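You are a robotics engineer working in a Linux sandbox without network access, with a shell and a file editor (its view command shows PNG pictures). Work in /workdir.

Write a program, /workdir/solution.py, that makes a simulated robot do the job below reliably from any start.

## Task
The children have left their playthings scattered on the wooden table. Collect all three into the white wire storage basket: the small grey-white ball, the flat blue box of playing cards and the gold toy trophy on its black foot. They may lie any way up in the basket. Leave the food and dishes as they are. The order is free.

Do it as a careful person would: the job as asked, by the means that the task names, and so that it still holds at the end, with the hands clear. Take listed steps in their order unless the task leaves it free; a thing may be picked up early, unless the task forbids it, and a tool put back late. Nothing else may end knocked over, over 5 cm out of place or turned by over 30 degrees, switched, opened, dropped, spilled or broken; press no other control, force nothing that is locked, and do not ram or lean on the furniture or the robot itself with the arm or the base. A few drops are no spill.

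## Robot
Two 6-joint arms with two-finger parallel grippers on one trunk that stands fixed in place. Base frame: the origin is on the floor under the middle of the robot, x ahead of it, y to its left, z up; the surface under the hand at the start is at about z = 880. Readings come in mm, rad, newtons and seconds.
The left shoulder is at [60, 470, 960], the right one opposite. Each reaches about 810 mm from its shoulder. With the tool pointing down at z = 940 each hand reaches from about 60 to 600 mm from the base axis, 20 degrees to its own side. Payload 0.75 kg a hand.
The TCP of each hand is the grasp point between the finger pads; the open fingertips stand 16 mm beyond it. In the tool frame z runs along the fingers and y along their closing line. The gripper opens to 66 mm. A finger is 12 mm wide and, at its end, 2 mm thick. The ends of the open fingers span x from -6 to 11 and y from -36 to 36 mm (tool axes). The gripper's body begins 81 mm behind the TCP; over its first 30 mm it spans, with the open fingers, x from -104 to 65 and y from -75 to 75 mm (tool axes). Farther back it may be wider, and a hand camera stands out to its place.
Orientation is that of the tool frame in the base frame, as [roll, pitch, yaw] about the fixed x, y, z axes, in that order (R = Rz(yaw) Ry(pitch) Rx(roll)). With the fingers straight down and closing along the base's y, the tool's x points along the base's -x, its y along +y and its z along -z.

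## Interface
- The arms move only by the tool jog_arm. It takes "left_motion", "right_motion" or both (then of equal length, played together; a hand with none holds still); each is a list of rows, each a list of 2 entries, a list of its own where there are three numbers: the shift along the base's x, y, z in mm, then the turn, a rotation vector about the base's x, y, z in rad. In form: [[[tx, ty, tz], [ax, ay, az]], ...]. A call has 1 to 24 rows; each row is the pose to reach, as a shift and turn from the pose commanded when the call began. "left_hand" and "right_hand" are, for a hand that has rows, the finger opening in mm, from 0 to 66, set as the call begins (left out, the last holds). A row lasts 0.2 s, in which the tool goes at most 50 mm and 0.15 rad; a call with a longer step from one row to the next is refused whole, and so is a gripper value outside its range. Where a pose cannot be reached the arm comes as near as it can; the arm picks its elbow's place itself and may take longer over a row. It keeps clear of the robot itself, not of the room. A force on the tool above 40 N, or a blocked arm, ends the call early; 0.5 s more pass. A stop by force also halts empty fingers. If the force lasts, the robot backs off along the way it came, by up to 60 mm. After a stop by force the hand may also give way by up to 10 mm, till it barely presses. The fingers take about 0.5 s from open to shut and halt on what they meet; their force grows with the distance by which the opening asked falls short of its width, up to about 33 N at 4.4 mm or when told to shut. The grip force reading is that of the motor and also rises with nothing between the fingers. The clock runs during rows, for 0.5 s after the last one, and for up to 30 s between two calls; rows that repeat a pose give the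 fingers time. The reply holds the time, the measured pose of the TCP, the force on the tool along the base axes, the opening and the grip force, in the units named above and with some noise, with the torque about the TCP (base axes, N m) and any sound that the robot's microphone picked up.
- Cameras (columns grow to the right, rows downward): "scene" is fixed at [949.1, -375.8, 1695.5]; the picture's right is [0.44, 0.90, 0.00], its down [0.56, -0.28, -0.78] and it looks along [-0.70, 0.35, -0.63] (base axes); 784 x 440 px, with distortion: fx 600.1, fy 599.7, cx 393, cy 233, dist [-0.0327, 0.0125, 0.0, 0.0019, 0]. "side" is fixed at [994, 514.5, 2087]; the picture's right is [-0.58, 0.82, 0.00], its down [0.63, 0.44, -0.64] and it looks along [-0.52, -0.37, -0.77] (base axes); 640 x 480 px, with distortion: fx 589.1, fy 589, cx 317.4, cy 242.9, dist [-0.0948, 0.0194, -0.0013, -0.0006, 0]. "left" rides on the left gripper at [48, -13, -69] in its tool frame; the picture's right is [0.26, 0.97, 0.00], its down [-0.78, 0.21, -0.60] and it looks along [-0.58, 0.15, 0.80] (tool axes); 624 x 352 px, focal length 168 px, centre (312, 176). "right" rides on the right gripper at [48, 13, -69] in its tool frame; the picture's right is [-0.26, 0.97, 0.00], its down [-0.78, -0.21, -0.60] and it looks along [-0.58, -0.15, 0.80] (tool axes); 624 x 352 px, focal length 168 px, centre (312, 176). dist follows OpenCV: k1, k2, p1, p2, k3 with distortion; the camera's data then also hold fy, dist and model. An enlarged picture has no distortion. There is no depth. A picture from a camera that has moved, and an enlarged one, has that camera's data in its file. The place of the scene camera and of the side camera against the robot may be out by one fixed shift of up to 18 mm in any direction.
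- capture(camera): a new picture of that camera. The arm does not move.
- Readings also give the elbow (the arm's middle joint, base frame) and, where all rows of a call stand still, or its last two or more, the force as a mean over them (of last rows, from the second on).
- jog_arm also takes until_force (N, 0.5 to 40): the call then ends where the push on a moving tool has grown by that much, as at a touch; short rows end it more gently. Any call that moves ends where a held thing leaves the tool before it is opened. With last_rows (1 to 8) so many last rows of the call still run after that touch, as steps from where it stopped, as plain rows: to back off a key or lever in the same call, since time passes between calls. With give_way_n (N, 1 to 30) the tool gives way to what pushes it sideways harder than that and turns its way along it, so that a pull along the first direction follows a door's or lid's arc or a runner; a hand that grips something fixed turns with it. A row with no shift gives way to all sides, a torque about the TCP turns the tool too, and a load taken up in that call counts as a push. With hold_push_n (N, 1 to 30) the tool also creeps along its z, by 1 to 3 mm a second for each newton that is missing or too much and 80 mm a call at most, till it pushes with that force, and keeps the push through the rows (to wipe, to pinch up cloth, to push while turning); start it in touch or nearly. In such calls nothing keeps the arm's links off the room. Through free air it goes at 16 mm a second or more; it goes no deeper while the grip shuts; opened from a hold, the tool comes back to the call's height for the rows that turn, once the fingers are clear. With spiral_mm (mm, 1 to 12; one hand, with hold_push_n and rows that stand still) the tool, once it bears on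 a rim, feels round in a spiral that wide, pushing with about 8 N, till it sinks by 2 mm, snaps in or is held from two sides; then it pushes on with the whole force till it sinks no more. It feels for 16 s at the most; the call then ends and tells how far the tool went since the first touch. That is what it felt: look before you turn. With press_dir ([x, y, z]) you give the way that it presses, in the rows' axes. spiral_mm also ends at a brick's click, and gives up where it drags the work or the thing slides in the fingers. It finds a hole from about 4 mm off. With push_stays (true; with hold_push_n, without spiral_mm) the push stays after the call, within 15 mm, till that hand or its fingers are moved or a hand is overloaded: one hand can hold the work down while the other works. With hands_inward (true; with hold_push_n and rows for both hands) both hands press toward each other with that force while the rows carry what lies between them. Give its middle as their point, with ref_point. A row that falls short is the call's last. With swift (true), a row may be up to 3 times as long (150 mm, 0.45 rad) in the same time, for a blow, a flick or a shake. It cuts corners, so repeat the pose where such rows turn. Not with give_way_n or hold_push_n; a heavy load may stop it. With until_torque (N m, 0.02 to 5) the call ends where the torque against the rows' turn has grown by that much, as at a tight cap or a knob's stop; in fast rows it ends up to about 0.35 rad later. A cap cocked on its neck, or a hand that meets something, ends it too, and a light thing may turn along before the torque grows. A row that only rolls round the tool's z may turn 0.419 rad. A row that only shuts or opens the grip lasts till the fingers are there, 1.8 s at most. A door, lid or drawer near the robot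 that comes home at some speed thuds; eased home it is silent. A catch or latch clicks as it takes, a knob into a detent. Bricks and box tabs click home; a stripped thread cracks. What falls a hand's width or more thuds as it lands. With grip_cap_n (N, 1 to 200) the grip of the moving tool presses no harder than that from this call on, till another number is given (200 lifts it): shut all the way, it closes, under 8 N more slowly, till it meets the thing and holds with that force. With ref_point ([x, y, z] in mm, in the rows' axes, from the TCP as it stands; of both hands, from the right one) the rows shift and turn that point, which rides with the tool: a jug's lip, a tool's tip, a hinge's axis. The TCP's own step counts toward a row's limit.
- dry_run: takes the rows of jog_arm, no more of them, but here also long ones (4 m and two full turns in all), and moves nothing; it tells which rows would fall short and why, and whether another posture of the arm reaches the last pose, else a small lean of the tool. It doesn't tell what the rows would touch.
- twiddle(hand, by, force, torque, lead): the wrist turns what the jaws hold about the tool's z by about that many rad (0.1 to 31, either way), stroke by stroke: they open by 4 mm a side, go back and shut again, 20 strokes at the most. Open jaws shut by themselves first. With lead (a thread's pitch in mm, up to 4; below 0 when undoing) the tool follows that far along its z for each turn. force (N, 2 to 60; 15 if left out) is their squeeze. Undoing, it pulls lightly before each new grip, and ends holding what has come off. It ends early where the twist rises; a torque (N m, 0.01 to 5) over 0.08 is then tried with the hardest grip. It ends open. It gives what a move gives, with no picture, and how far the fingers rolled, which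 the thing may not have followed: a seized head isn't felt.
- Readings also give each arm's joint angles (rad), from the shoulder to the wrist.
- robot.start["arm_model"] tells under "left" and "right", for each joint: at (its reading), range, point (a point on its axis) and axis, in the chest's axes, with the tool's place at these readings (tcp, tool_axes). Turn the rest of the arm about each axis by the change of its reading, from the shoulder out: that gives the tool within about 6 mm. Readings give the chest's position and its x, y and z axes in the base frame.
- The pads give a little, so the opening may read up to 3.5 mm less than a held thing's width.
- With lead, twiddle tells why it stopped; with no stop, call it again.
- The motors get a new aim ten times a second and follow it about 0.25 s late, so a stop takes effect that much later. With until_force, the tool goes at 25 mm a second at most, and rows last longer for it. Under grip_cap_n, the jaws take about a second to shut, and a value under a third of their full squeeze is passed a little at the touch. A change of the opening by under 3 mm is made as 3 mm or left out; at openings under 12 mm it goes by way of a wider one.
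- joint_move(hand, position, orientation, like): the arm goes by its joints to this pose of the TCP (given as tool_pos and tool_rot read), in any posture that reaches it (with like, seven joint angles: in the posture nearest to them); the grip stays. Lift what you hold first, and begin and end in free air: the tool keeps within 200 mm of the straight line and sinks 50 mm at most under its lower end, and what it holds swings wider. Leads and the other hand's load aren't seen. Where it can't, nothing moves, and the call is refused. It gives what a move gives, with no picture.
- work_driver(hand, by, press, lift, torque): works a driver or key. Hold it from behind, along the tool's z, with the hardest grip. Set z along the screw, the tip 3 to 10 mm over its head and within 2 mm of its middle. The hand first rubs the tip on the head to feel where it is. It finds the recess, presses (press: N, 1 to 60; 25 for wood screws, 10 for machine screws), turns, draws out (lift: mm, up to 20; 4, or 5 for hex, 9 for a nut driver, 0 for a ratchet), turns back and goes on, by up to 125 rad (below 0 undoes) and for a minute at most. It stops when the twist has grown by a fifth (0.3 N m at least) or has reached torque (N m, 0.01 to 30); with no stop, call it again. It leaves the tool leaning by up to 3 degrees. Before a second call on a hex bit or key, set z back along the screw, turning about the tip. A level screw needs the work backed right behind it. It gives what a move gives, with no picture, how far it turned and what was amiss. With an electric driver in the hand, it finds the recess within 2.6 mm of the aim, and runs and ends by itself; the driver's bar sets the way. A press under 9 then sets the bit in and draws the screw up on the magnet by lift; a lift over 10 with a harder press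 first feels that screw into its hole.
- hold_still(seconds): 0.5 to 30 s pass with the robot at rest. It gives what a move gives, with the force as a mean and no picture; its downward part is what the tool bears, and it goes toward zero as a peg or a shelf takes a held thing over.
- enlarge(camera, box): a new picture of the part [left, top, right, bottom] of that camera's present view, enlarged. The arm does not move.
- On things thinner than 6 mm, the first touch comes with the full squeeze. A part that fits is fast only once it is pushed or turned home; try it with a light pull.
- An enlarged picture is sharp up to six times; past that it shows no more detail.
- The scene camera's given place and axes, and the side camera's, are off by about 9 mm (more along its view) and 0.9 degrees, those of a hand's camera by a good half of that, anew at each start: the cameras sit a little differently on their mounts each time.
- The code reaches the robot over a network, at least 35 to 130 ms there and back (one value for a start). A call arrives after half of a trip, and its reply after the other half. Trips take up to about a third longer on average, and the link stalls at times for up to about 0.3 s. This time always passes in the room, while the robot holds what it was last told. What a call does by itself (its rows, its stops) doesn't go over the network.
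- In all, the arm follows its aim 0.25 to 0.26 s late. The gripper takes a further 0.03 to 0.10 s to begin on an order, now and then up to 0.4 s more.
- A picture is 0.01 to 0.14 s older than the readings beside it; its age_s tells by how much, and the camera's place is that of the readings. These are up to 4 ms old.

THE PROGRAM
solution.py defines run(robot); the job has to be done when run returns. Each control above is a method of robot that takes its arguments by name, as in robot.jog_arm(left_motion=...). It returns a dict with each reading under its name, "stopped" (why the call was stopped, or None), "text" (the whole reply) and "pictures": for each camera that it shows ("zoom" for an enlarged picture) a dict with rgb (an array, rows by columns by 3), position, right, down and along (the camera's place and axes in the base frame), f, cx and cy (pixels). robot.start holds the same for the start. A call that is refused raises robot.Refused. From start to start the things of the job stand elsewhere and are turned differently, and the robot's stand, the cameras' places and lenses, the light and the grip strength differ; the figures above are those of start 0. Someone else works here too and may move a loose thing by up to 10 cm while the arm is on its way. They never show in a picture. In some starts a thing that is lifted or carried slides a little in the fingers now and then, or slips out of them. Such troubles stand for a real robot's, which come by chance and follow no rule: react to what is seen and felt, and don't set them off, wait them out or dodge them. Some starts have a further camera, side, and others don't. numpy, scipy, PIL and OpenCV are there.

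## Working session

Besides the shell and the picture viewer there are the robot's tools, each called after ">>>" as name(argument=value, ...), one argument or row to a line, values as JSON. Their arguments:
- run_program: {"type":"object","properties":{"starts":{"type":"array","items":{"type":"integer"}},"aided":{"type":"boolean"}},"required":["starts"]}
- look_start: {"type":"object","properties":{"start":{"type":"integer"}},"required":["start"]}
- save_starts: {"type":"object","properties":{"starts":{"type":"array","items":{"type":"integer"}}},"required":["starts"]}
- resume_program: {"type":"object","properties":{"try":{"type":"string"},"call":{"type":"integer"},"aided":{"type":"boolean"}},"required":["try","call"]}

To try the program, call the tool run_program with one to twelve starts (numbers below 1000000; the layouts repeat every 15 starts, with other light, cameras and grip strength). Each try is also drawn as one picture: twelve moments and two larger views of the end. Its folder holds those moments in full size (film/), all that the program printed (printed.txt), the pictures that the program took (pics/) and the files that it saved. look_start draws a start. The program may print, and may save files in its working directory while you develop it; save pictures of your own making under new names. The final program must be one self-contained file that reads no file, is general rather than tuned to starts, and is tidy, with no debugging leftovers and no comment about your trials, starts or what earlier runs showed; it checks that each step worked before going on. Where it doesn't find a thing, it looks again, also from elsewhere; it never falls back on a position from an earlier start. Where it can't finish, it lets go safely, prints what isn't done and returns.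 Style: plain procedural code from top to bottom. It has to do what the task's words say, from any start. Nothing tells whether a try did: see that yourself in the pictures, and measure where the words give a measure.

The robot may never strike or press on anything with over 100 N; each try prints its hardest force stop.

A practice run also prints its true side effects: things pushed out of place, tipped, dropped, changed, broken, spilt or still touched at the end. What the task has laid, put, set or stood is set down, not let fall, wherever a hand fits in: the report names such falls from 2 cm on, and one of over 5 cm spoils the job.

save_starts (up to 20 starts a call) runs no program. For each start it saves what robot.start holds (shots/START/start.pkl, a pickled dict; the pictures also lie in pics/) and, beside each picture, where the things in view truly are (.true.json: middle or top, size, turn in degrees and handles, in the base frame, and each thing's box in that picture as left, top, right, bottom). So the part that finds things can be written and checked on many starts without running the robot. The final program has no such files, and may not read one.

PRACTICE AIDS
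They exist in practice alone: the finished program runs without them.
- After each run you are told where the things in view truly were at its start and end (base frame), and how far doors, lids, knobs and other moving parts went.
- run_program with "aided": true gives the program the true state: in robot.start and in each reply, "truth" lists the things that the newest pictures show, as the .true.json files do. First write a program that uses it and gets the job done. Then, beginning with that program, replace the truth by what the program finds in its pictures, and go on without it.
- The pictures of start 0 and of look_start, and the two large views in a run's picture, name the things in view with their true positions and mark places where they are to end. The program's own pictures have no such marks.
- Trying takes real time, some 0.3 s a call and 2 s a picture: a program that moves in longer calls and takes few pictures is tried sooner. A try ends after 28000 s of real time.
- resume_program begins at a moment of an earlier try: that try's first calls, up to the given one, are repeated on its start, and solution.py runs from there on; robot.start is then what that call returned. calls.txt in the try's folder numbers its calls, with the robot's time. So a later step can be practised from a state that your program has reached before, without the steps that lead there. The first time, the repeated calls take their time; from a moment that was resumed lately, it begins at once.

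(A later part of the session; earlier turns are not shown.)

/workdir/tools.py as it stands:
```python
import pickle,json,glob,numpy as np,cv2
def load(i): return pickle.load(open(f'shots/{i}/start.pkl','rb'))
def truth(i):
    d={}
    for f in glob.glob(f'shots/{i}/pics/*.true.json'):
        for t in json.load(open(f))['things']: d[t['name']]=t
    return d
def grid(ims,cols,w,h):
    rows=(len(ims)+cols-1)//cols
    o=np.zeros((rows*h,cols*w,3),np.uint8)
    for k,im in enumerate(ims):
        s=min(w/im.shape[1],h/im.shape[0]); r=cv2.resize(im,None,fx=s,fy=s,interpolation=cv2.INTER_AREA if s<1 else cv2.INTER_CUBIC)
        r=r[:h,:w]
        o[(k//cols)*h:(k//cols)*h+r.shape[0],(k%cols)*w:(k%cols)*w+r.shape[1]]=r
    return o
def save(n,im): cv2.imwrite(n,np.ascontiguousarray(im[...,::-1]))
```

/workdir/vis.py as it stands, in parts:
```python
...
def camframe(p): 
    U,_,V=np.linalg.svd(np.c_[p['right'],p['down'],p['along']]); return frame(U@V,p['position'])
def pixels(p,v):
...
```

View /workdir/start0/pics/000_scene.png

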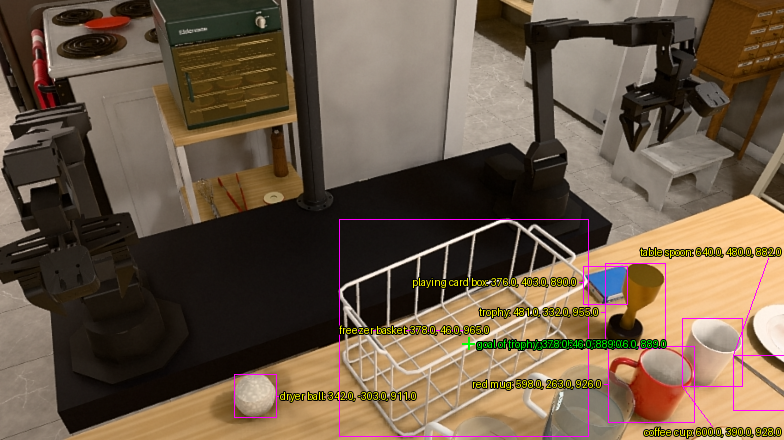

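```bash
cd /workdir && cat > tmp/g.py <<'E'
import sys; sys.path.insert(0,'/workdir')
from tools import *
save('tmp/a.png',grid([load(i)['pictures']['scene']['rgb'] for i in range(15)],3,640,360))
save('tmp/b.png',grid([load(i)['pictures'][c]['rgb'] for i in range(9) for c in ('left','right')],4,480,272))
for i in range(15):
    t=truth(i); s=load(i)
    print(i,list(s['pictures']),*[(n[:6],t[n]['centre'],t[n].get('yaw')) for n in('dryer ball','playing card box','trophy','freezer basket') if n in t])
E
python3 tmp/g.py
```

```text
0 ['scene', 'right', 'left', 'side'] ('dryer ', [342.0, -303.0, 911.0], 163.0) ('playin', [376.0, 403.0, 890.0], -6.0) ('trophy', [481.0, 332.0, 955.0], -136.0) ('freeze', [378.0, 46.0, 965.0], 6.0)
1 ['scene', 'right', 'left', 'side'] ('dryer ', [443.0, -366.0, 911.0], 83.0) ('playin', [376.0, 210.0, 890.0], 61.0) ('trophy', [382.0, 306.0, 955.0], -84.0) ('freeze', [405.0, -100.0, 965.0], -180.0)
2 ['scene', 'right', 'left', 'side'] ('dryer ', [358.0, -269.0, 911.0], 68.0) ('playin', [362.0, 332.0, 890.0], -64.0) ('trophy', [428.0, 481.0, 955.0], 152.0) ('freeze', [405.0, 50.0, 965.0], -180.0)
3 ['scene', 'right', 'left', 'side'] ('dryer ', [385.0, -481.0, 911.0], -27.0) ('playin', [314.0, 364.0, 890.0], 23.0) ('trophy', [428.0, 340.0, 955.0], 45.0) ('freeze', [374.0, -84.0, 965.0], -168.0)
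4 ['scene', 'right', 'left', 'side'] ('dryer ', [345.0, -416.0, 911.0], -79.0) ('playin', [322.0, 262.0, 890.0], -108.0) ('trophy', [452.0, 333.0, 955.0], -44.0) ('freeze', [369.0, -41.0, 965.0], 9.0)
5 ['scene', 'right', 'left', 'side'] ('dryer ', [451.0, -387.0, 911.0], 73.0) ('playin', [336.0, 374.0, 890.0], -141.0) ('trophy', [366.0, 266.0, 955.0], 175.0) ('freeze', [405.0, -50.0, 965.0], -180.0)
6 ['scene', 'right', 'left', 'side'] ('dryer ', [350.0, -370.0, 911.0], -108.0) ('playin', [353.0, 322.0, 890.0], -180.0) ('trophy', [428.0, 216.0, 955.0], 97.0) ('freeze', [455.0, -50.0, 965.0], -180.0)
7 ['scene', 'right', 'left', 'side'] ('dryer ', [358.0, -390.0, 911.0], 92.0) ('playin', [316.0, 242.0, 890.0], -62.0) ('trophy', [440.0, 255.0, 955.0], 8.0) ('freeze', [405.0, -50.0, 965.0], -180.0)
8 ['scene', 'right', 'left', 'side'] ('dryer ', [494.0, -290.0, 911.0], -107.0) ('playin', [482.0, 338.0, 890.0], -177.0) ('trophy', [510.0, 434.0, 955.0], 3.0) ('freeze', [377.0, 16.0, 965.0], 9.0)
9 ['scene', 'right', 'left', 'side'] ('dryer ', [484.0, -246.0, 911.0], 131.0) ('playin', [354.0, 395.0, 890.0], -56.0) ('trophy', [487.0, 458.0, 955.0], 116.0) ('freeze', [364.0, 67.0, 965.0], -171.0)
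10 ['scene', 'right', 'left', 'side'] ('dryer ', [339.0, -446.0, 911.0], 5.0) ('playin', [317.0, 359.0, 890.0], 13.0) ('trophy', [492.0, 271.0, 955.0], 74.0) ('freeze', [374.0, -62.0, 965.0], -1.0)
11 ['scene', 'right', 'left', 'side'] ('dryer ', [327.0, -314.0, 911.0], -107.0) ('playin', [363.0, 377.0, 890.0], -106.0) ('trophy', [469.0, 366.0, 955.0], 60.0) ('freeze', [405.0, 0.0, 965.0], -180.0)
12 ['scene', 'right', 'left', 'side'] ('dryer ', [436.0, -297.0, 911.0], -100.0) ('playin', [388.0, 433.0, 890.0], 17.0) ('trophy', [380.0, 317.0, 955.0], -172.0) ('freeze', [455.0, 0.0, 965.0], -180.0)
13 ['scene', 'right', 'left', 'side'] ('dryer ', [438.0, -217.0, 911.0], 42.0) ('playin', [367.0, 473.0, 890.0], 121.0) ('trophy', [495.0, 314.0, 955.0], -172.0) ('freeze', [405.0, 50.0, 965.0], -180.0)
14 ['scene', 'right', 'left', 'side'] ('dryer ', [421.0, -368.0, 911.0], -109.0) ('playin', [346.0, 368.0, 890.0], 104.0) ('trophy', [486.0, 478.0, 955.0], 91.0) ('freeze', [370.0, 67.0, 965.0], 170.0)
```

View /workdir/tmp/a.png

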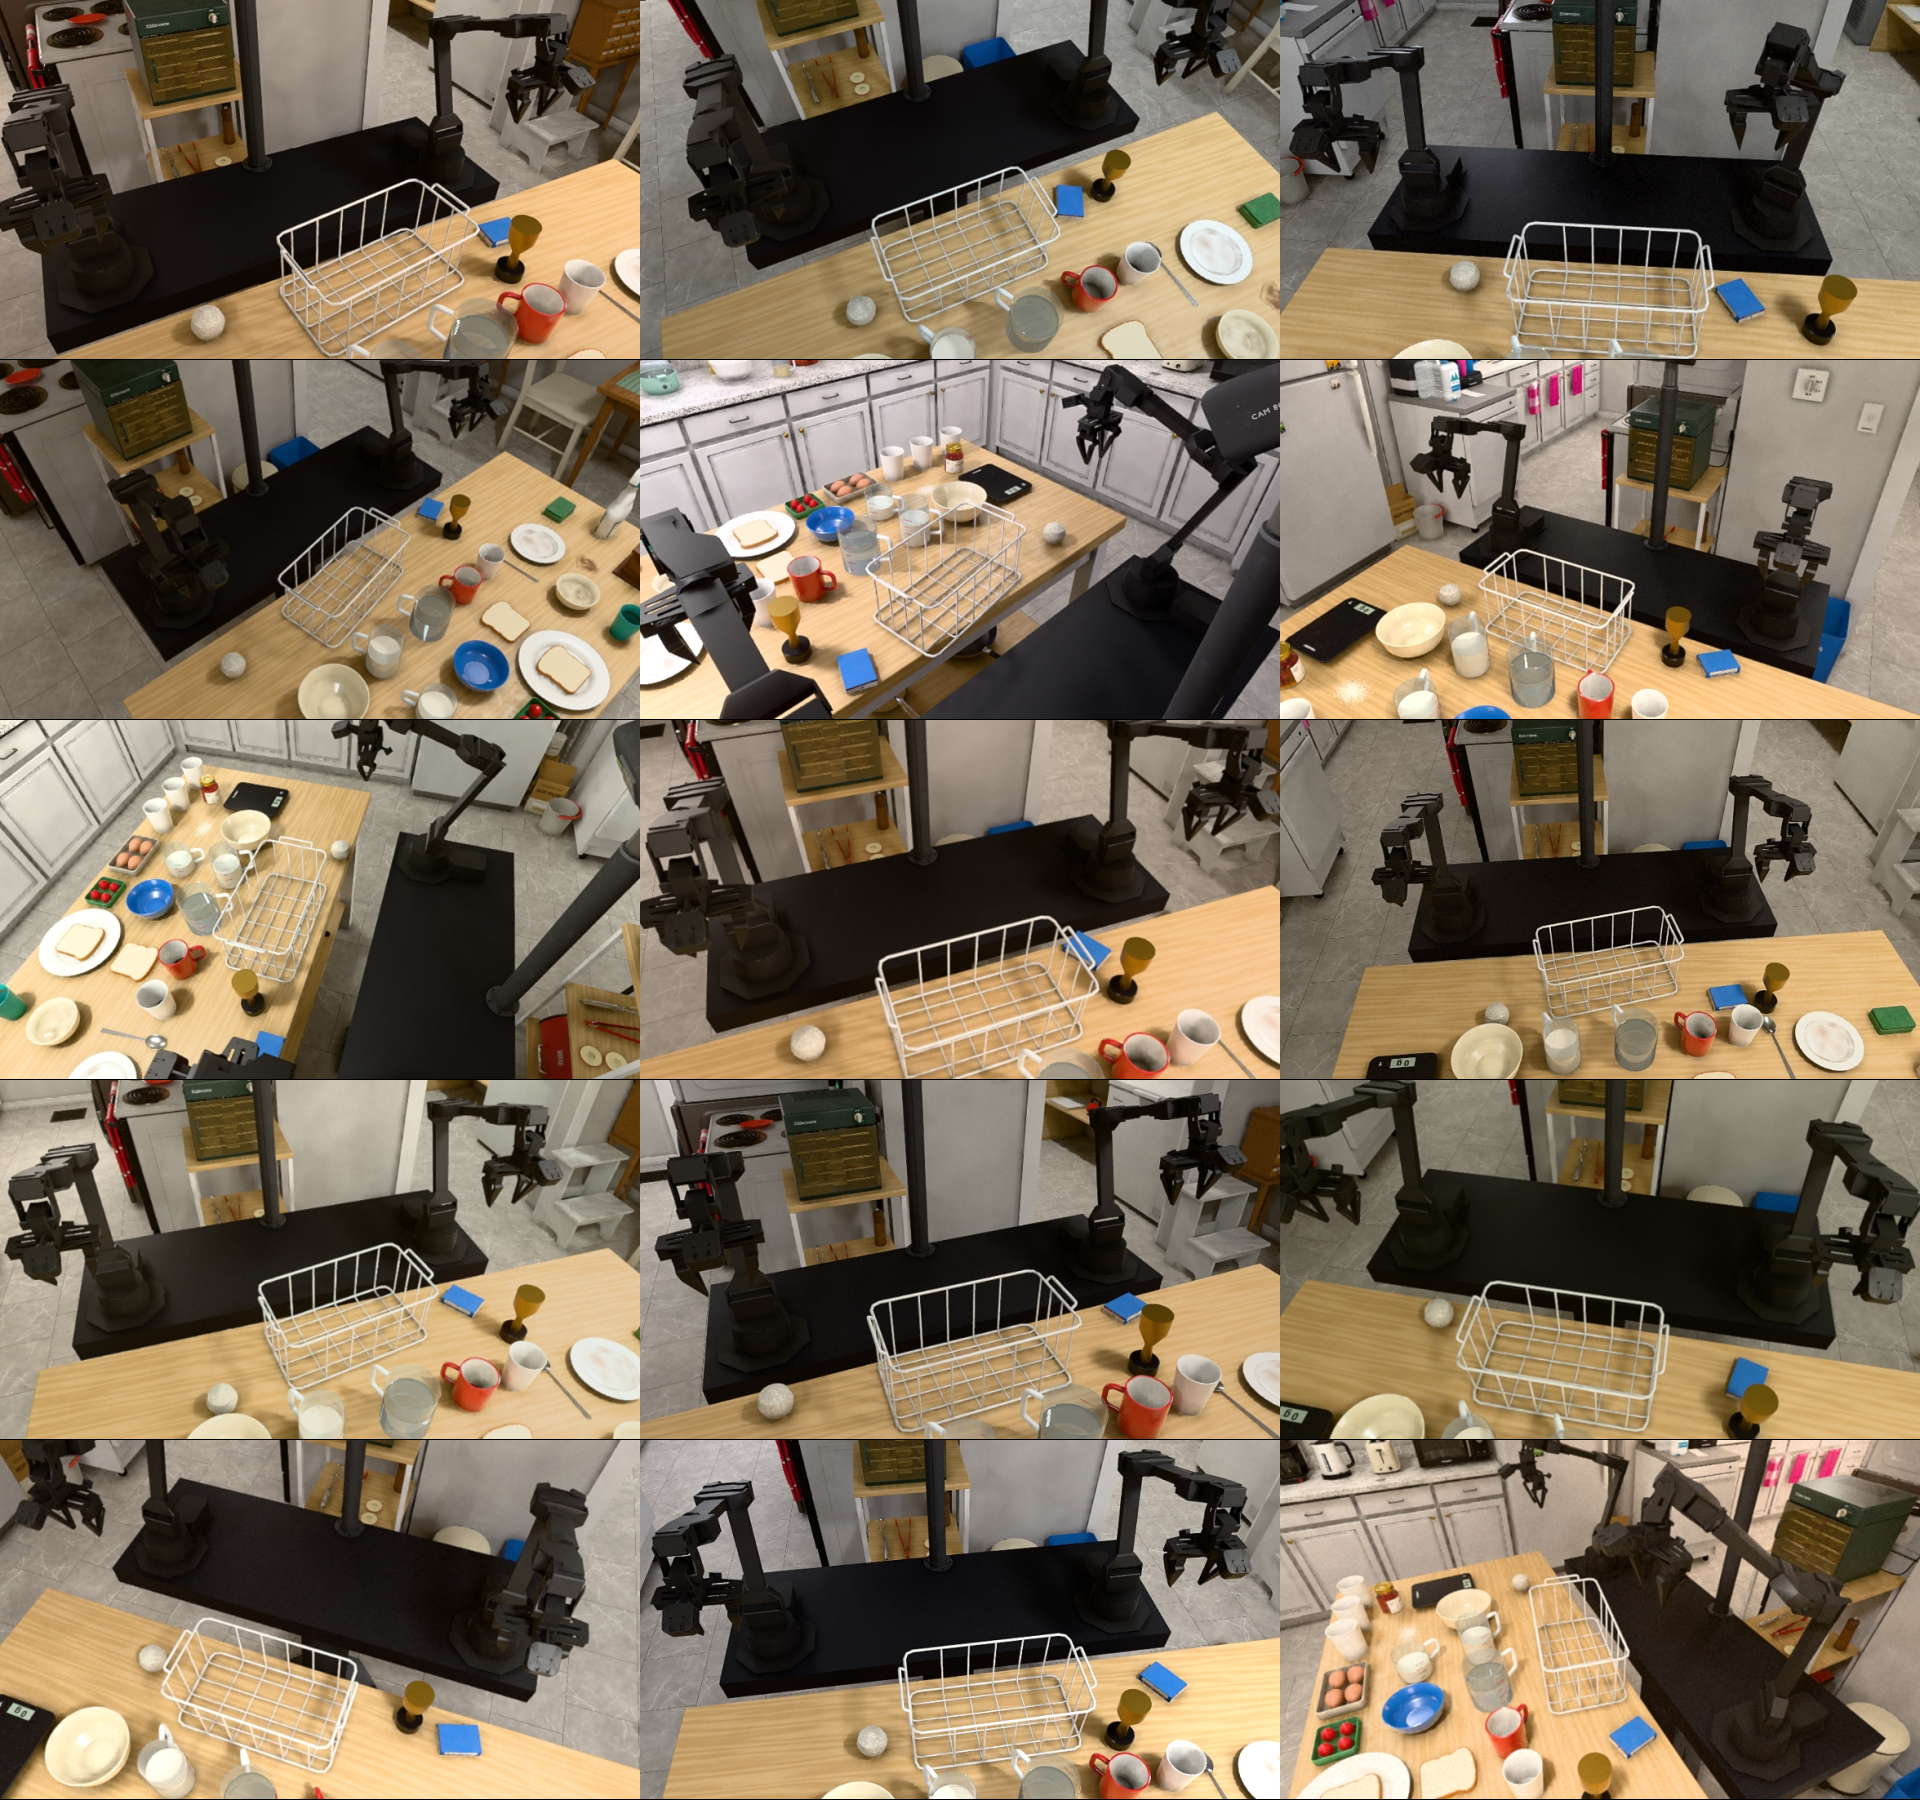

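View /workdir/tmp/b.png

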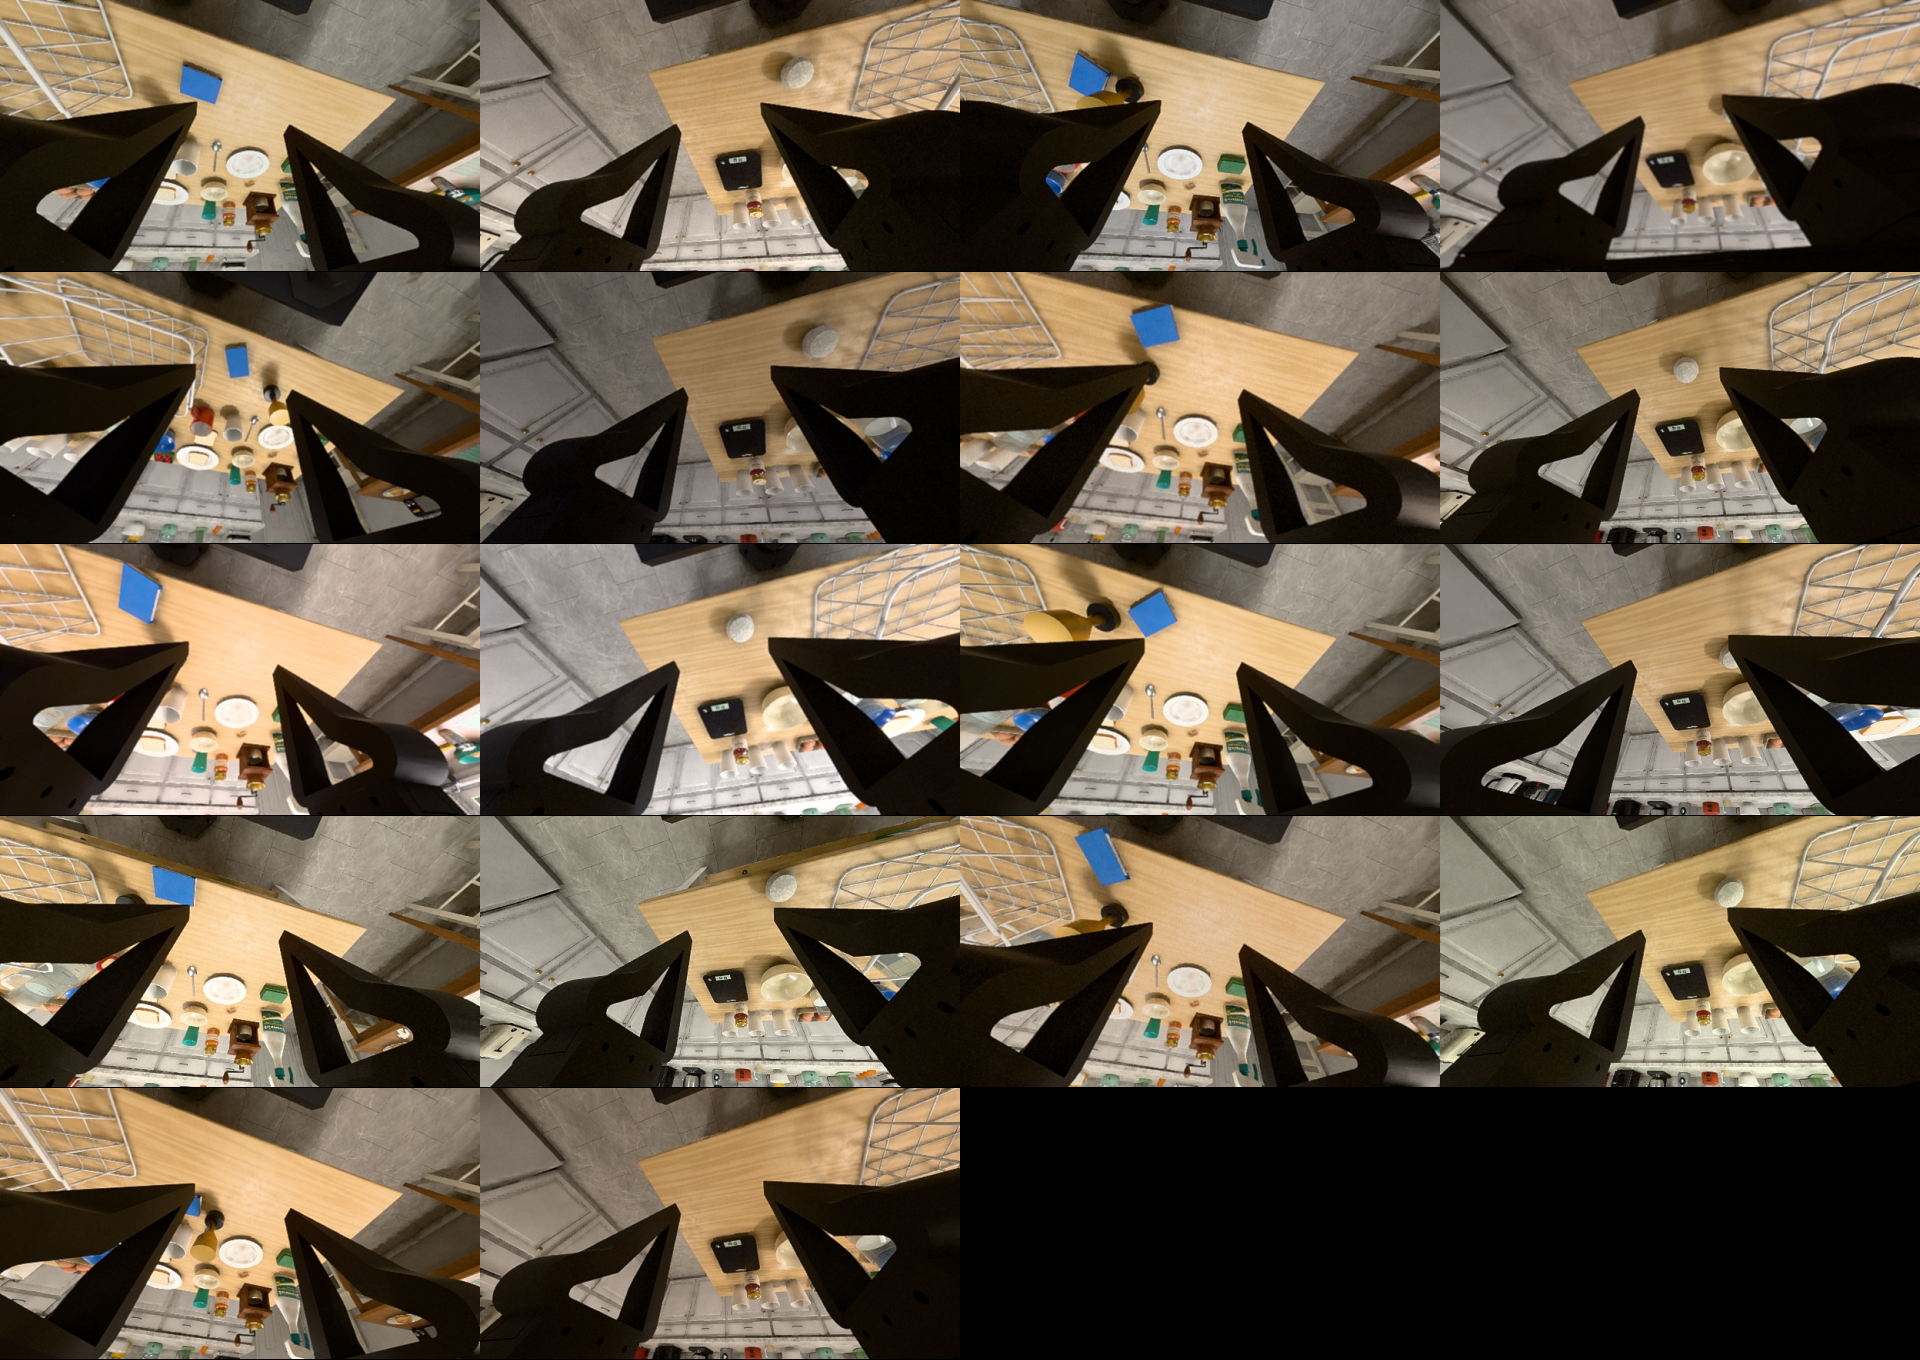

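```bash
cd /workdir && ls runs/002_start0 runs/002_start0/pics | head -60 && cat > tmp/g.py <<'E'
import sys; sys.path.insert(0,'/workdir')
from tools import *
import glob
fs=[f for f in sorted(glob.glob('runs/002_start0/pics/*.png')) if 'left' in f or 'right' in f or 'zoom' in f]
print(len(fs))
ims=[cv2.imread(f)[...,::-1] for f in fs]
save('tmp/a.png',grid(ims[2:14],3,624,352))
E
python3 tmp/g.py
```

```text
runs/002_start0:
calls.txt
film
film.png
log.pkl
pics
printed.txt
solution.py

runs/002_start0/pics:
000_left.json
000_left.png
000_right.json
000_right.png
000_scene.json
000_scene.png
000_side.json
000_side.png
002_right.json
002_right.png
004_zoom.json
004_zoom.png
008_zoom.json
008_zoom.png
009_zoom.json
009_zoom.png
010_zoom.json
010_zoom.png
011_zoom.json
011_zoom.png
012_zoom.json
012_zoom.png
018_zoom.json
018_zoom.png
10
```

View /workdir/tmp/a.png

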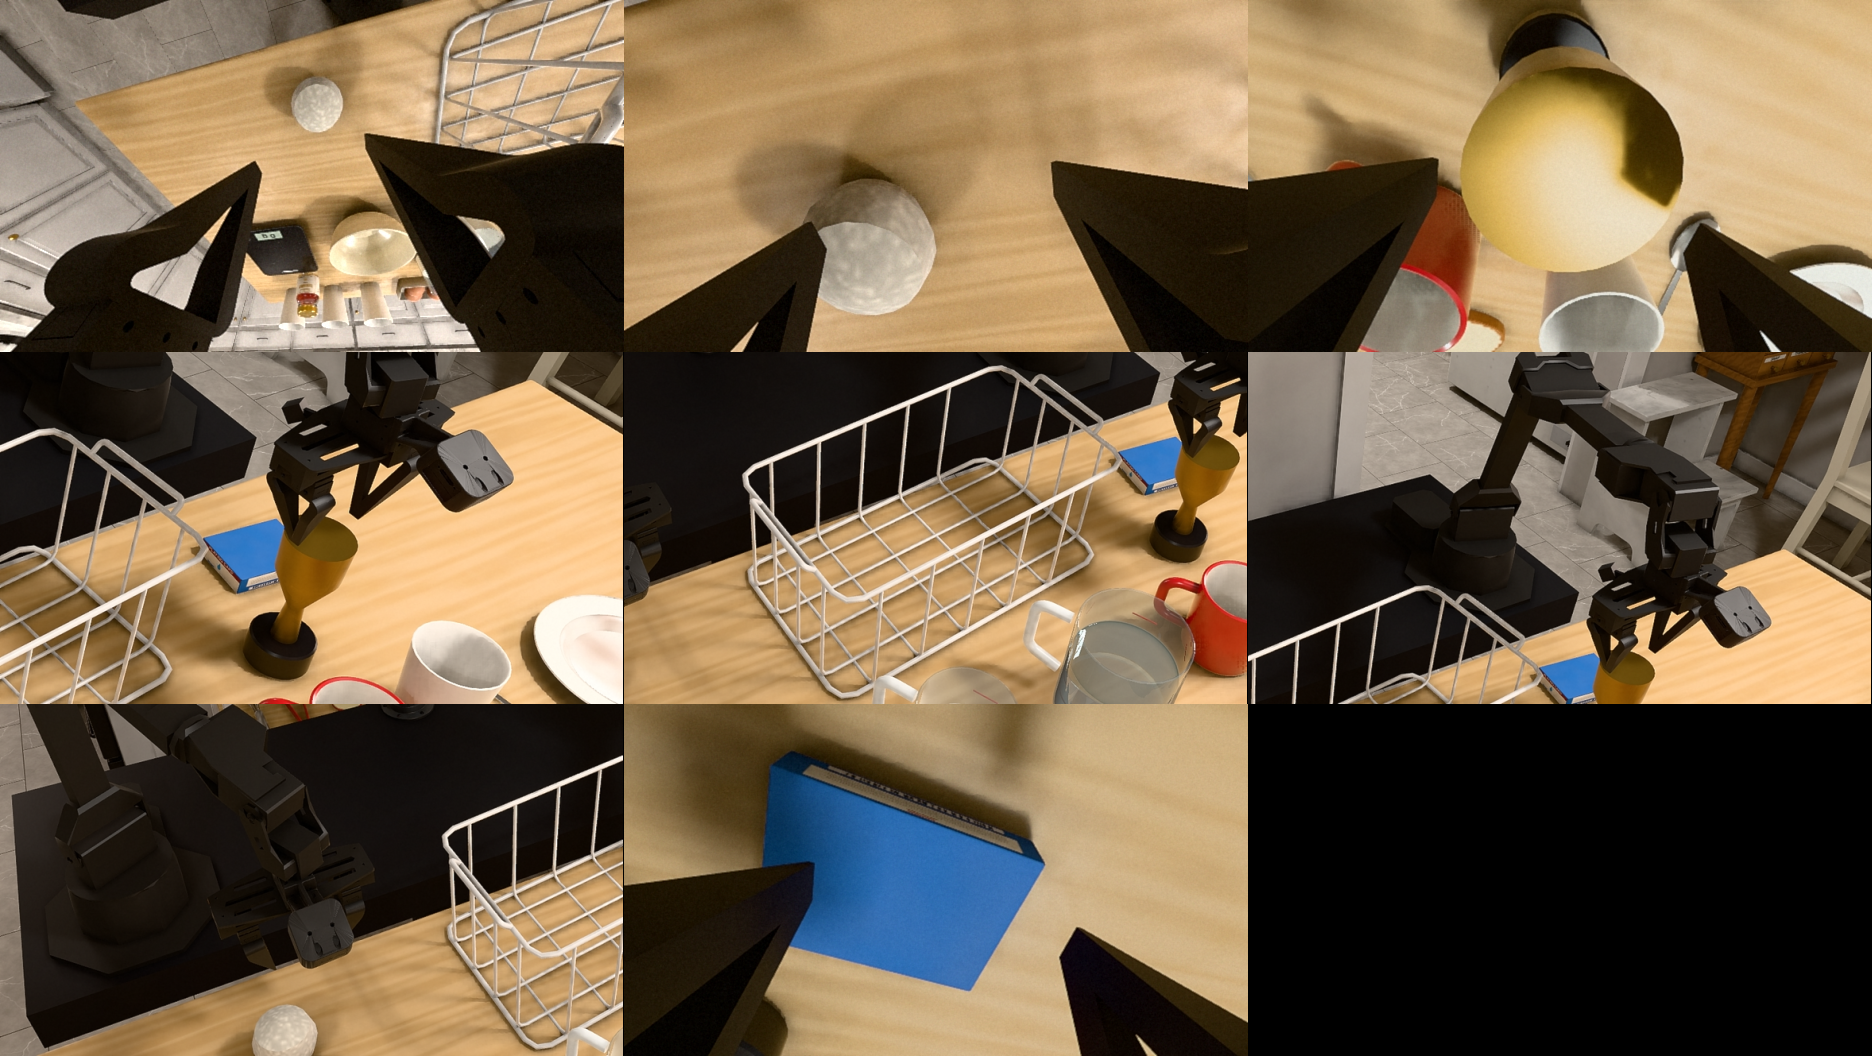

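```bash
cd /workdir && python3 - <<'E'
from tools import *
s=load(0)
print([j['range'] for j in s['arm_model']['left']['joints']] if 'joints' in s['arm_model']['left'] else s['arm_model']['left'])
E
cat > p1.py <<'E'
"""Collect the ball, the card box and the trophy into the wire basket.

Lengths are in mm and angles in rad. A pose is a 4 x 4 matrix in the base frame.
"""
import cv2
import numpy as np
from numpy.linalg import inv, norm
from scipy.optimize import least_squares
from scipy.spatial.transform import Rotation

TABLE = 880.0
DEGREE = np.pi / 180
SIDE = {"left": 1, "right": -1}

# The things. Each has its origin at its middle and z up when it stands as usual.
BALL_RADIUS = 31.5
BOX_HALF = np.array([45.0, 32.5, 10.0])
TROPHY_Z = np.array([-75.0, -49.0, -48.9, -7.0, 30.0, 75.0])
TROPHY_RADIUS = np.array([30.0, 30.0, 12.0, 8.0, 27.0, 29.5])
BASKET_HALF = np.array([180.0, 100.0])
BASKET_FLOOR = 8.5

# Top view of the table, on which things are searched for.
CELL = 4.0
GRID = np.stack(np.meshgrid(np.arange(140, 760, CELL), np.arange(-760, 760, CELL), indexing="ij"), -1)
WITHIN_REACH = (GRID[..., 0] > 230) & (GRID[..., 0] < 620) & (np.abs(GRID[..., 1]) < 690)


# ---------------------------------------------------------------- geometry

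def unit(v):
    return v / (norm(v, axis=-1, keepdims=True) + 1e-12)


def turn(x=0.0, y=0.0, z=0.0):
    """Rotation matrices for rotation vectors given by their parts."""
    v = np.stack(np.broadcast_arrays(x, y, z), -1).astype(float)
    return Rotation.from_rotvec(v.reshape(-1, 3)).as_matrix().reshape(v.shape + (3,))


def frame(rotation=np.eye(3), position=(0, 0, 0)):
    pose = np.zeros(np.broadcast_shapes(np.shape(rotation)[:-2], np.shape(position)[:-1]) + (4, 4))
    pose[..., :3, :3], pose[..., :3, 3], pose[..., 3, 3] = rotation, position, 1
    return pose


def pose_of(vector):
    """Poses from rotation vectors followed by positions."""
    return frame(turn(*np.moveaxis(vector[..., :3], -1, 0)), vector[..., 3:])


def vector_of(pose):
    return np.r_[Rotation.from_matrix(pose[:3, :3]).as_rotvec(), pose[:3, 3]]


def apply(pose, points):
    return points @ np.swapaxes(pose[..., :3, :3], -1, -2) + pose[..., None, :3, 3]


def shifted(pose, shift):
    return frame(position=shift) @ pose


def ring(radius, z, count):
    a = np.arange(count) * 2 * np.pi / count
    return np.c_[radius * np.cos(a), radius * np.sin(a), np.full(count, z)]


def lattice(*axes):
    return np.stack(np.meshgrid(*axes, indexing="ij"), -1).reshape(-1, len(axes)).astype(float)


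def line(start, end, spacing, radius=0.0):
    """Edge samples: rows of position, direction and, for a wire, its radius."""
    way = np.subtract(end, start)
    count = int(norm(way) / spacing) + 1
    return np.c_[np.linspace(start, end, count), np.tile(unit(way), (count, 1)), np.full(count, radius)]


# ---------------------------------------------------------------- shapes

def basket_wires():
    """The basket's wires; its origin is on the table and its x runs lengthwise."""
    length, width = BASKET_HALF
    across, along = range(-140, 101, 60), range(-65, 71, 45)
    wires = [([x, -88, 1.8], [x, 88, 1.8], 1.9) for x in across]
    wires += [([-168, y, 6.4], [168, y, 6.4], 1.9) for y in along]
    for s in (-1, 1):
        for z in (6.3, 155):
            wires += [([-160, s * width, z], [160, s * width, z], 3), ([s * length, -80, z], [s * length, 80, z], 3)]
        wires += [([s * 192, -45, 167], [s * 192, 45, 167], 2.7)]
        wires += [([x, s * width, 20], [x, s * width, 147], 1.9) for x in across]
        wires += [([s * length, y, 20], [s * length, y, 147], 1.9) for y in along]
    return np.concatenate([line(a, b, 12, radius) for a, b, radius in wires])


def finger_outline(width):
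    """Edges of both fingertips as the hand's camera sees them, in the tool frame."""
    edges = []
    for s in (-1, 1):
        for ends in ([[-5.5, 0.1, 15], [-10.3, 1.37, 1]], [[4, 0, 16], [-4, 0, 16]], [[7.8, 7.9, 1], [5.3, 3.2, 13]]):
            start, end = ((np.array(ends) + [0, width / 2, 0]) * [1, s, 1])[::-s]
            edges.append(line(start, end, 1.0))
    return np.concatenate(edges)


def trophy_outline(eye):
    rims = [(ring(TROPHY_RADIUS[i], TROPHY_Z[i], count)) for i, count in ((0, 24), (1, 24), (-1, 48))]
    points = np.concatenate(rims)
    ways = unit(np.cross([0, 0, 1], points))
    z = np.r_[-70:-50:5, -43:75:6.0]
    radius, above = (np.interp(z + dz, TROPHY_Z, TROPHY_RADIUS) for dz in (0, 1))
    cosine = (radius - (above - radius) * (z - eye[2])) / norm(eye[:2])
    z, radius, slope, cosine = (v[np.abs(cosine) < 0.95] for v in (z, radius, above - radius, cosine))
    for s in (-1, 1):
        a = np.arctan2(eye[1], eye[0]) + s * np.arccos(cosine)
        points = np.r_[points, np.c_[radius * np.cos(a), radius * np.sin(a), z]]
        ways = np.r_[ways, unit(np.c_[slope * np.cos(a), slope * np.sin(a), np.ones(len(z))])]
    rays = points[:, None] + unit(eye - points)[:, None] * np.arange(3, 170, 3)[:, None]
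    hidden = norm(rays[..., :2], axis=-1) < np.interp(rays[..., 2], TROPHY_Z, TROPHY_RADIUS, 0, 0) - 0.3
    return np.c_[points, ways, np.zeros(len(points))][~hidden.any(1)]


def outline(name, eye):
    """The edges that a thing shows to an eye at this place of its own frame, clockwise."""
    if name == "basket":
        return basket_wires()
    if name == "trophy":
        return trophy_outline(eye)
    if name == "box":
        corners = BOX_HALF * [[1, 1, 1], [1, -1, 1], [-1, -1, 1], [-1, 1, 1], [1, 1, 1]]
        return np.concatenate([line(a, b, 4)[1:-1] for a, b in zip(corners, corners[1:])])
    sine = BALL_RADIUS / norm(eye)
    facing = Rotation.align_vectors(unit(eye), [0, 0, 1])[0].as_matrix()
    points = ring(BALL_RADIUS * np.sqrt(1 - sine ** 2), BALL_RADIUS * sine, 60) @ facing.T
    return np.c_[points, unit(np.cross(points, eye)), np.zeros(len(points))]


# ---------------------------------------------------------------- pictures

def pixels(view, points):
    local = apply(inv(view["pose"]), points)
    depth = np.maximum(local[..., 2], 1.0)
    x, y = local[..., 0] / depth, local[..., 1] / depth
    if "dist" in view:
        k1, k2, p1, p2, k3 = view["dist"]
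        r = np.minimum(x * x + y * y, 1.5)
        gain = 1 + r * (k1 + r * (k2 + r * k3))
        x, y = x * gain + 2 * p1 * x * y + p2 * (r + 2 * x * x), y * gain + p1 * (r + 2 * y * y) + 2 * p2 * x * y
    return np.stack([x * view["f"] + view["cx"], y * view.get("fy", view["f"]) + view["cy"]], -1) - 0.5


def sample(image, where):
    """The image's values at these pixels; zero outside it."""
    table = np.clip(where, -9, 9999).astype(np.float32).reshape(len(where), -1, 2)
    values = cv2.remap(image.astype(np.float32), table, None, cv2.INTER_LINEAR)
    return values.reshape(where.shape[:-1] + image.shape[2:])


def blur(image, sigma):
    return cv2.GaussianBlur(image.astype(np.float32), (0, 0), sigma)


def given_pose(picture):
    u, _, v = np.linalg.svd(np.c_[picture["right"], picture["down"], picture["along"]])
    return frame(u @ v, picture["position"])


def make_view(picture, pose, tool=None, width=0.0):
    """A picture with its camera's pose and the part of it that the fingers leave clear."""
    view = dict(picture, pose=pose, clear=np.ones(picture["rgb"].shape[:2], np.uint8))
    if tool is not None:
        finger = np.array([[-6.5, -1, 17], [6.5, -1, 17], [6.5, 4, 17], [-13, 0, 0], [10, 10, 0], [-29, 3, -48],
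                           [23, 5, -48], [23, 27, -40], [-29, 30, -48], [-40, 3, -85], [0, 3, -85], [0, 45, -70]])
        for s in (-1, 1):
            corners = pixels(view, apply(tool, (finger + [0, width / 2, 0]) * [1, s, 1]))
            cv2.fillConvexPoly(view["clear"], cv2.convexHull(np.clip(corners, -9999, 9999).astype(np.int32)), 0)
    return view


def edge_feature(view, name):
    """An image in which the thing's edges stand out, scaled so that a faint edge is a step of 1."""
    rgb = blur(view["rgb"], 0.6 if name == "basket" else 1.0)
    red, blue = rgb[..., :1], rgb[..., 2:]
    if name == "basket":
        return np.log(blue + 25) / 0.03
    if name == "fingers":
        return -np.sqrt(rgb.max(2, keepdims=True) + 20) / 0.4
    if name == "box":
        return np.maximum(blue - red, -10) / 8
    if name == "ball":
        return np.log((blue + 15) / (red + 15)) / 0.05
    return np.log(rgb + 25) / 0.07


def edge_map(feature, name):
    """Between 0 and 1: how clearly each pixel lies on a wire, or on an edge."""
    if name == "basket":
        level = feature[..., 0]
        return np.clip((level - cv2.morphologyEx(level, cv2.MORPH_OPEN, np.ones((7, 7))) - 1.3) / 5.5, 0, 1)
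    slope = norm(np.concatenate(np.gradient(feature, axis=(0, 1)), -1), axis=-1)
    return np.clip(slope - 0.3, 0, 1)


def contrast(feature, name, where, normal, radius):
    """How well each place fits an edge with this outward normal, or a wire of this radius in pixels."""
    reach = (radius + 1.3) * normal
    inner, outer = sample(feature, where - reach), sample(feature, where + reach)
    if name == "basket":
        middle = sum(sample(feature, where + k * reach) for k in (-0.3, 0, 0.3)) / 3
        return (middle - np.maximum(inner, outer))[..., 0]
    return norm(inner - outer, axis=-1) if name == "trophy" else (inner - outer)[..., 0]


def align(view, name, edges_at, pose, pivot, spread):
    """Fit a shape's edges to a picture.

    spread tells how far the pose may be off: turns about the pivot, then shifts.
    Returns the pose, the share of the edges in view that were met, and the share of the edges in view.
    """
    feature = edge_feature(view, name)
    eye = view["pose"][:3, 3]
    scale = view["f"] / norm(pivot - eye)
    random = np.random.default_rng(0)

    def moved(change):
        return shifted(pose_of(change), pivot) @ shifted(pose, -pivot)

    def edges_of(change):
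        return edges_at(apply(inv(moved(change)), eye[None])[0])

    strength = edge_map(feature, name) * view["clear"]
    points = edges_of(np.zeros(6))[:, :3]
    points = points[::len(points) // 150 + 1]
    changes = random.normal(size=(5000, 6)) * spread
    for narrowing in (3, 6, 12):
        sigma = max(1.5, max(spread[3:]) * scale / narrowing)
        score = sample(blur(strength, sigma) - blur(strength, 4 * sigma), pixels(view, apply(moved(changes), points)))
        best = changes[np.argsort(-score.sum(1))[:50]]
        changes = np.r_[best, np.repeat(best, 30, 0) + random.normal(size=(1500, 6)) * spread / narrowing]

    tolerance = max(1.0, 0.8 * scale if name != "fingers" else 0)
    steps = np.diag([1e-4] * 3 + [1e-2] * 3)
    results = []
    for change in best[:5]:
        for span in tolerance * np.array([5, 4, 3, 3, 2, 2]):
            edges = edges_of(change)
            points = apply(moved(change), edges[:, :3])
            where = pixels(view, points)
            way = unit(pixels(view, apply(moved(change), edges[:, :3] + edges[:, 3:6])) - where)
            normal = np.c_[way[:, 1], -way[:, 0]]
            local = apply(inv(view["pose"]), points)
            radius = edges[:, 6] * view["f"] * norm(local, axis=1) / np.maximum(local[:, 2], 20) ** 2
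            offsets = np.linspace(-span, span, 33)
            trial = where[:, None] + offsets[:, None] * normal[:, None]
            fit = contrast(feature, name, trial, normal[:, None], radius[:, None, None])
            fit *= (sample(view["clear"], trial + 3 * normal[:, None]) * sample(view["clear"], trial - 3 * normal[:, None])) > 0.99
            miss = offsets[(fit * (1 - 0.5 * (offsets / span) ** 2)).argmax(1)]
            seen = (sample(view["clear"], trial).min(1) > 0.99) & (local[:, 2] > 20)
            found = seen & (fit.max(1) > 1)
            slopes = ((pixels(view, apply(moved(change + steps), edges[:, :3])) - where) * normal).sum(-1).T / steps.diagonal()
            step = np.zeros(6)
            for _ in range(5):
                weight = found / (1 + (4 * (miss - slopes @ step) / span) ** 2) / (2 * tolerance) ** 2
                step = np.linalg.solve(slopes.T @ (slopes * weight[:, None]) + np.diag(spread ** -2.0),
                                       slopes.T @ (weight * miss) - change / spread ** 2)
            change = change + step
        met = (found & (np.abs(miss) < tolerance)).sum()
        results.append((met, moved(change), met / max(seen.sum(), 1), seen.mean()))
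    return max(results, key=lambda result: result[0])[1:]


def spread_of(tilt, yaw, sideways, height):
    return np.array([tilt * DEGREE, tilt * DEGREE, yaw * DEGREE, sideways, sideways, height])


def fit_thing(view, name, pose, spread):
    return align(view, name, lambda eye: outline(name, eye), pose, pose[:3, 3], spread)
E
cat >> tools.py <<'E'
def draw(K,view,edges,pose,col=(255,0,0),im=None):
    im=view['rgb'].copy() if im is None else im
    for q in K.pixels(view,K.apply(pose,edges[:,:3])):
        if abs(q).max()<5000: cv2.circle(im,tuple(int(v) for v in np.round(q*16)),14,col,-1,cv2.LINE_AA,4)
    return im
np.set_printoptions(suppress=True,precision=2,linewidth=200)
E
python3 - <<'E'
import pickle
for f in ('002_start0','003_start1','004_start2'):
    L=pickle.load(open(f'/workdir/runs/{f}/log.pkl','rb')); print(type(L),len(L))
    for e in (L[:7] if isinstance(L,list) else L.items()): print([ (type(x).__name__ if not isinstance(x,(str,int,float)) else x) if not isinstance(x,dict) else list(x.get('pictures',x))[:3] for x in e])
E
```

```text
{'at': [0.0014, -0.33737, 0.0, 1.58441, -0.00192, 1.89892, 0.00087], 'range': [[-3.05433, 3.05433], [-1.81514, 1.22173], [0.0, 0.0], [0.03491, 3.10669], [-3.05433, 3.05433], [-1.8326, 2.19911], [-3.05433, 3.05433]], 'point': [[60.0, 470.0, -48.1], [60.0, 470.0, 0.0], [60.0, 470.0, 0.0], [16.9, 470.1, 302.8], [206.5, 469.8, 366.4], [301.3, 469.6, 398.3], [300.8, 469.8, 293.5]], 'axis': [[0.0, 0.0, -1.0], [0.0015, 1.0, 0.0], [0.0, 0.0, 0.0], [0.0015, 1.0, 0.0], [-0.948, 0.0014, -0.3182], [0.0008, 1.0, 0.0018], [0.0043, -0.0018, 1.0]], 'slides': [False, False, False, False, False, False, False], 'tcp': [300.5, 470.0, 198.5], 'tool_axes': [[-1.0, -0.0008, 0.0035], [-0.0008, 1.0, 0.0018], [-0.0035, 0.0018, -1.0]]}
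<class 'list'> 16
['stopped', 'text', 'clock', 'left_tool_pos', 'left_tool_rot', 'left_wrist_force', 'left_torque', 'left_width', 'left_grip_force', 'left_joint angles', 'left_elbow', 'right_tool_pos', 'right_tool_rot', 'right_wrist_force', 'right_torque', 'right_width', 'right_grip_force', 'right_joint angles', 'right_elbow', "right joints allow a turn about the tool's z of", 'chest position', 'chest axes', 'truth', 'pictures']
['stopped', 'text', 'taken', 'truth', 'pictures']
['stopped', 'text', 'clock', 'left_tool_pos', 'left_tool_rot', 'left_wrist_force', 'left_torque', 'left_width', 'left_grip_force', 'left_joint angles', 'left_elbow', 'right_tool_pos', 'right_tool_rot', 'right_wrist_force', 'right_torque', 'right_width', 'right_grip_force', 'right_joint angles', 'right_elbow', "right joints allow a turn about the tool's z of", 'chest position', 'chest axes', 'truth', 'pictures']
['stopped', 'text', '2.20 times; it has an f, cx and cy of its own', 'truth', 'pictures']
['stopped', 'text', 'clock', 'left_tool_pos', 'left_tool_rot', 'left_wrist_force', 'left_torque', 'left_width', 'left_grip_force', 'left_joint angles', 'left_elbow', 'right_tool_pos', 'right_tool_rot', 'right_wrist_force', 'right_torque', 'right_width', 'right_grip_force', 'right_joint angles', 'right_elbow', "left joints allow a turn about the tool's z of", 'chest position', 'chest axes', 'truth', 'pictures']
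['stopped', 'text', 'clock', 'left_tool_pos', 'left_tool_rot', 'left_wrist_force', 'left_torque', 'left_width', 'left_grip_force', 'left_joint angles', 'left_elbow', 'right_tool_pos', 'right_tool_rot', 'right_wrist_force', 'right_torque', 'right_width', 'right_grip_force', 'right_joint angles', 'right_elbow', "left joints allow a turn about the tool's z of", 'chest position', 'chest axes', 'truth', 'pictures']
['stopped', 'text', '2.20 times; it has an f, cx and cy of its own', 'truth', 'pictures']
<class 'list'> 8
['left', [], ['position', 'right', 'down'], ['position', 'right', 'down']]
['right', [], ['position', 'right', 'down'], ['position', 'right', 'down']]
['left', [], ['position', 'right', 'down'], ['position', 'right', 'down']]
['right', [], ['position', 'right', 'down'], ['position', 'right', 'down']]
['left', [], ['position', 'right', 'down'], ['position', 'right', 'down']]
['right', [], ['position', 'right', 'down'], ['position', 'right', 'down']]
['left', [], ['position', 'right', 'down'], ['position', 'right', 'down']]
<class 'list'> 105
['cal', 'left', ['scene', 'right', 'left'], ['zoom']]
['cal', 'right', ['scene', 'right', 'left'], ['zoom']]
['fix', 'scene', 'NoneType', ['scene']]
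['go', 'left', 'tuple', []]
['go', 'left', 'tuple', []]
['pic', 'left', [], ['left']]
['go', 'left', 'tuple', []]
```

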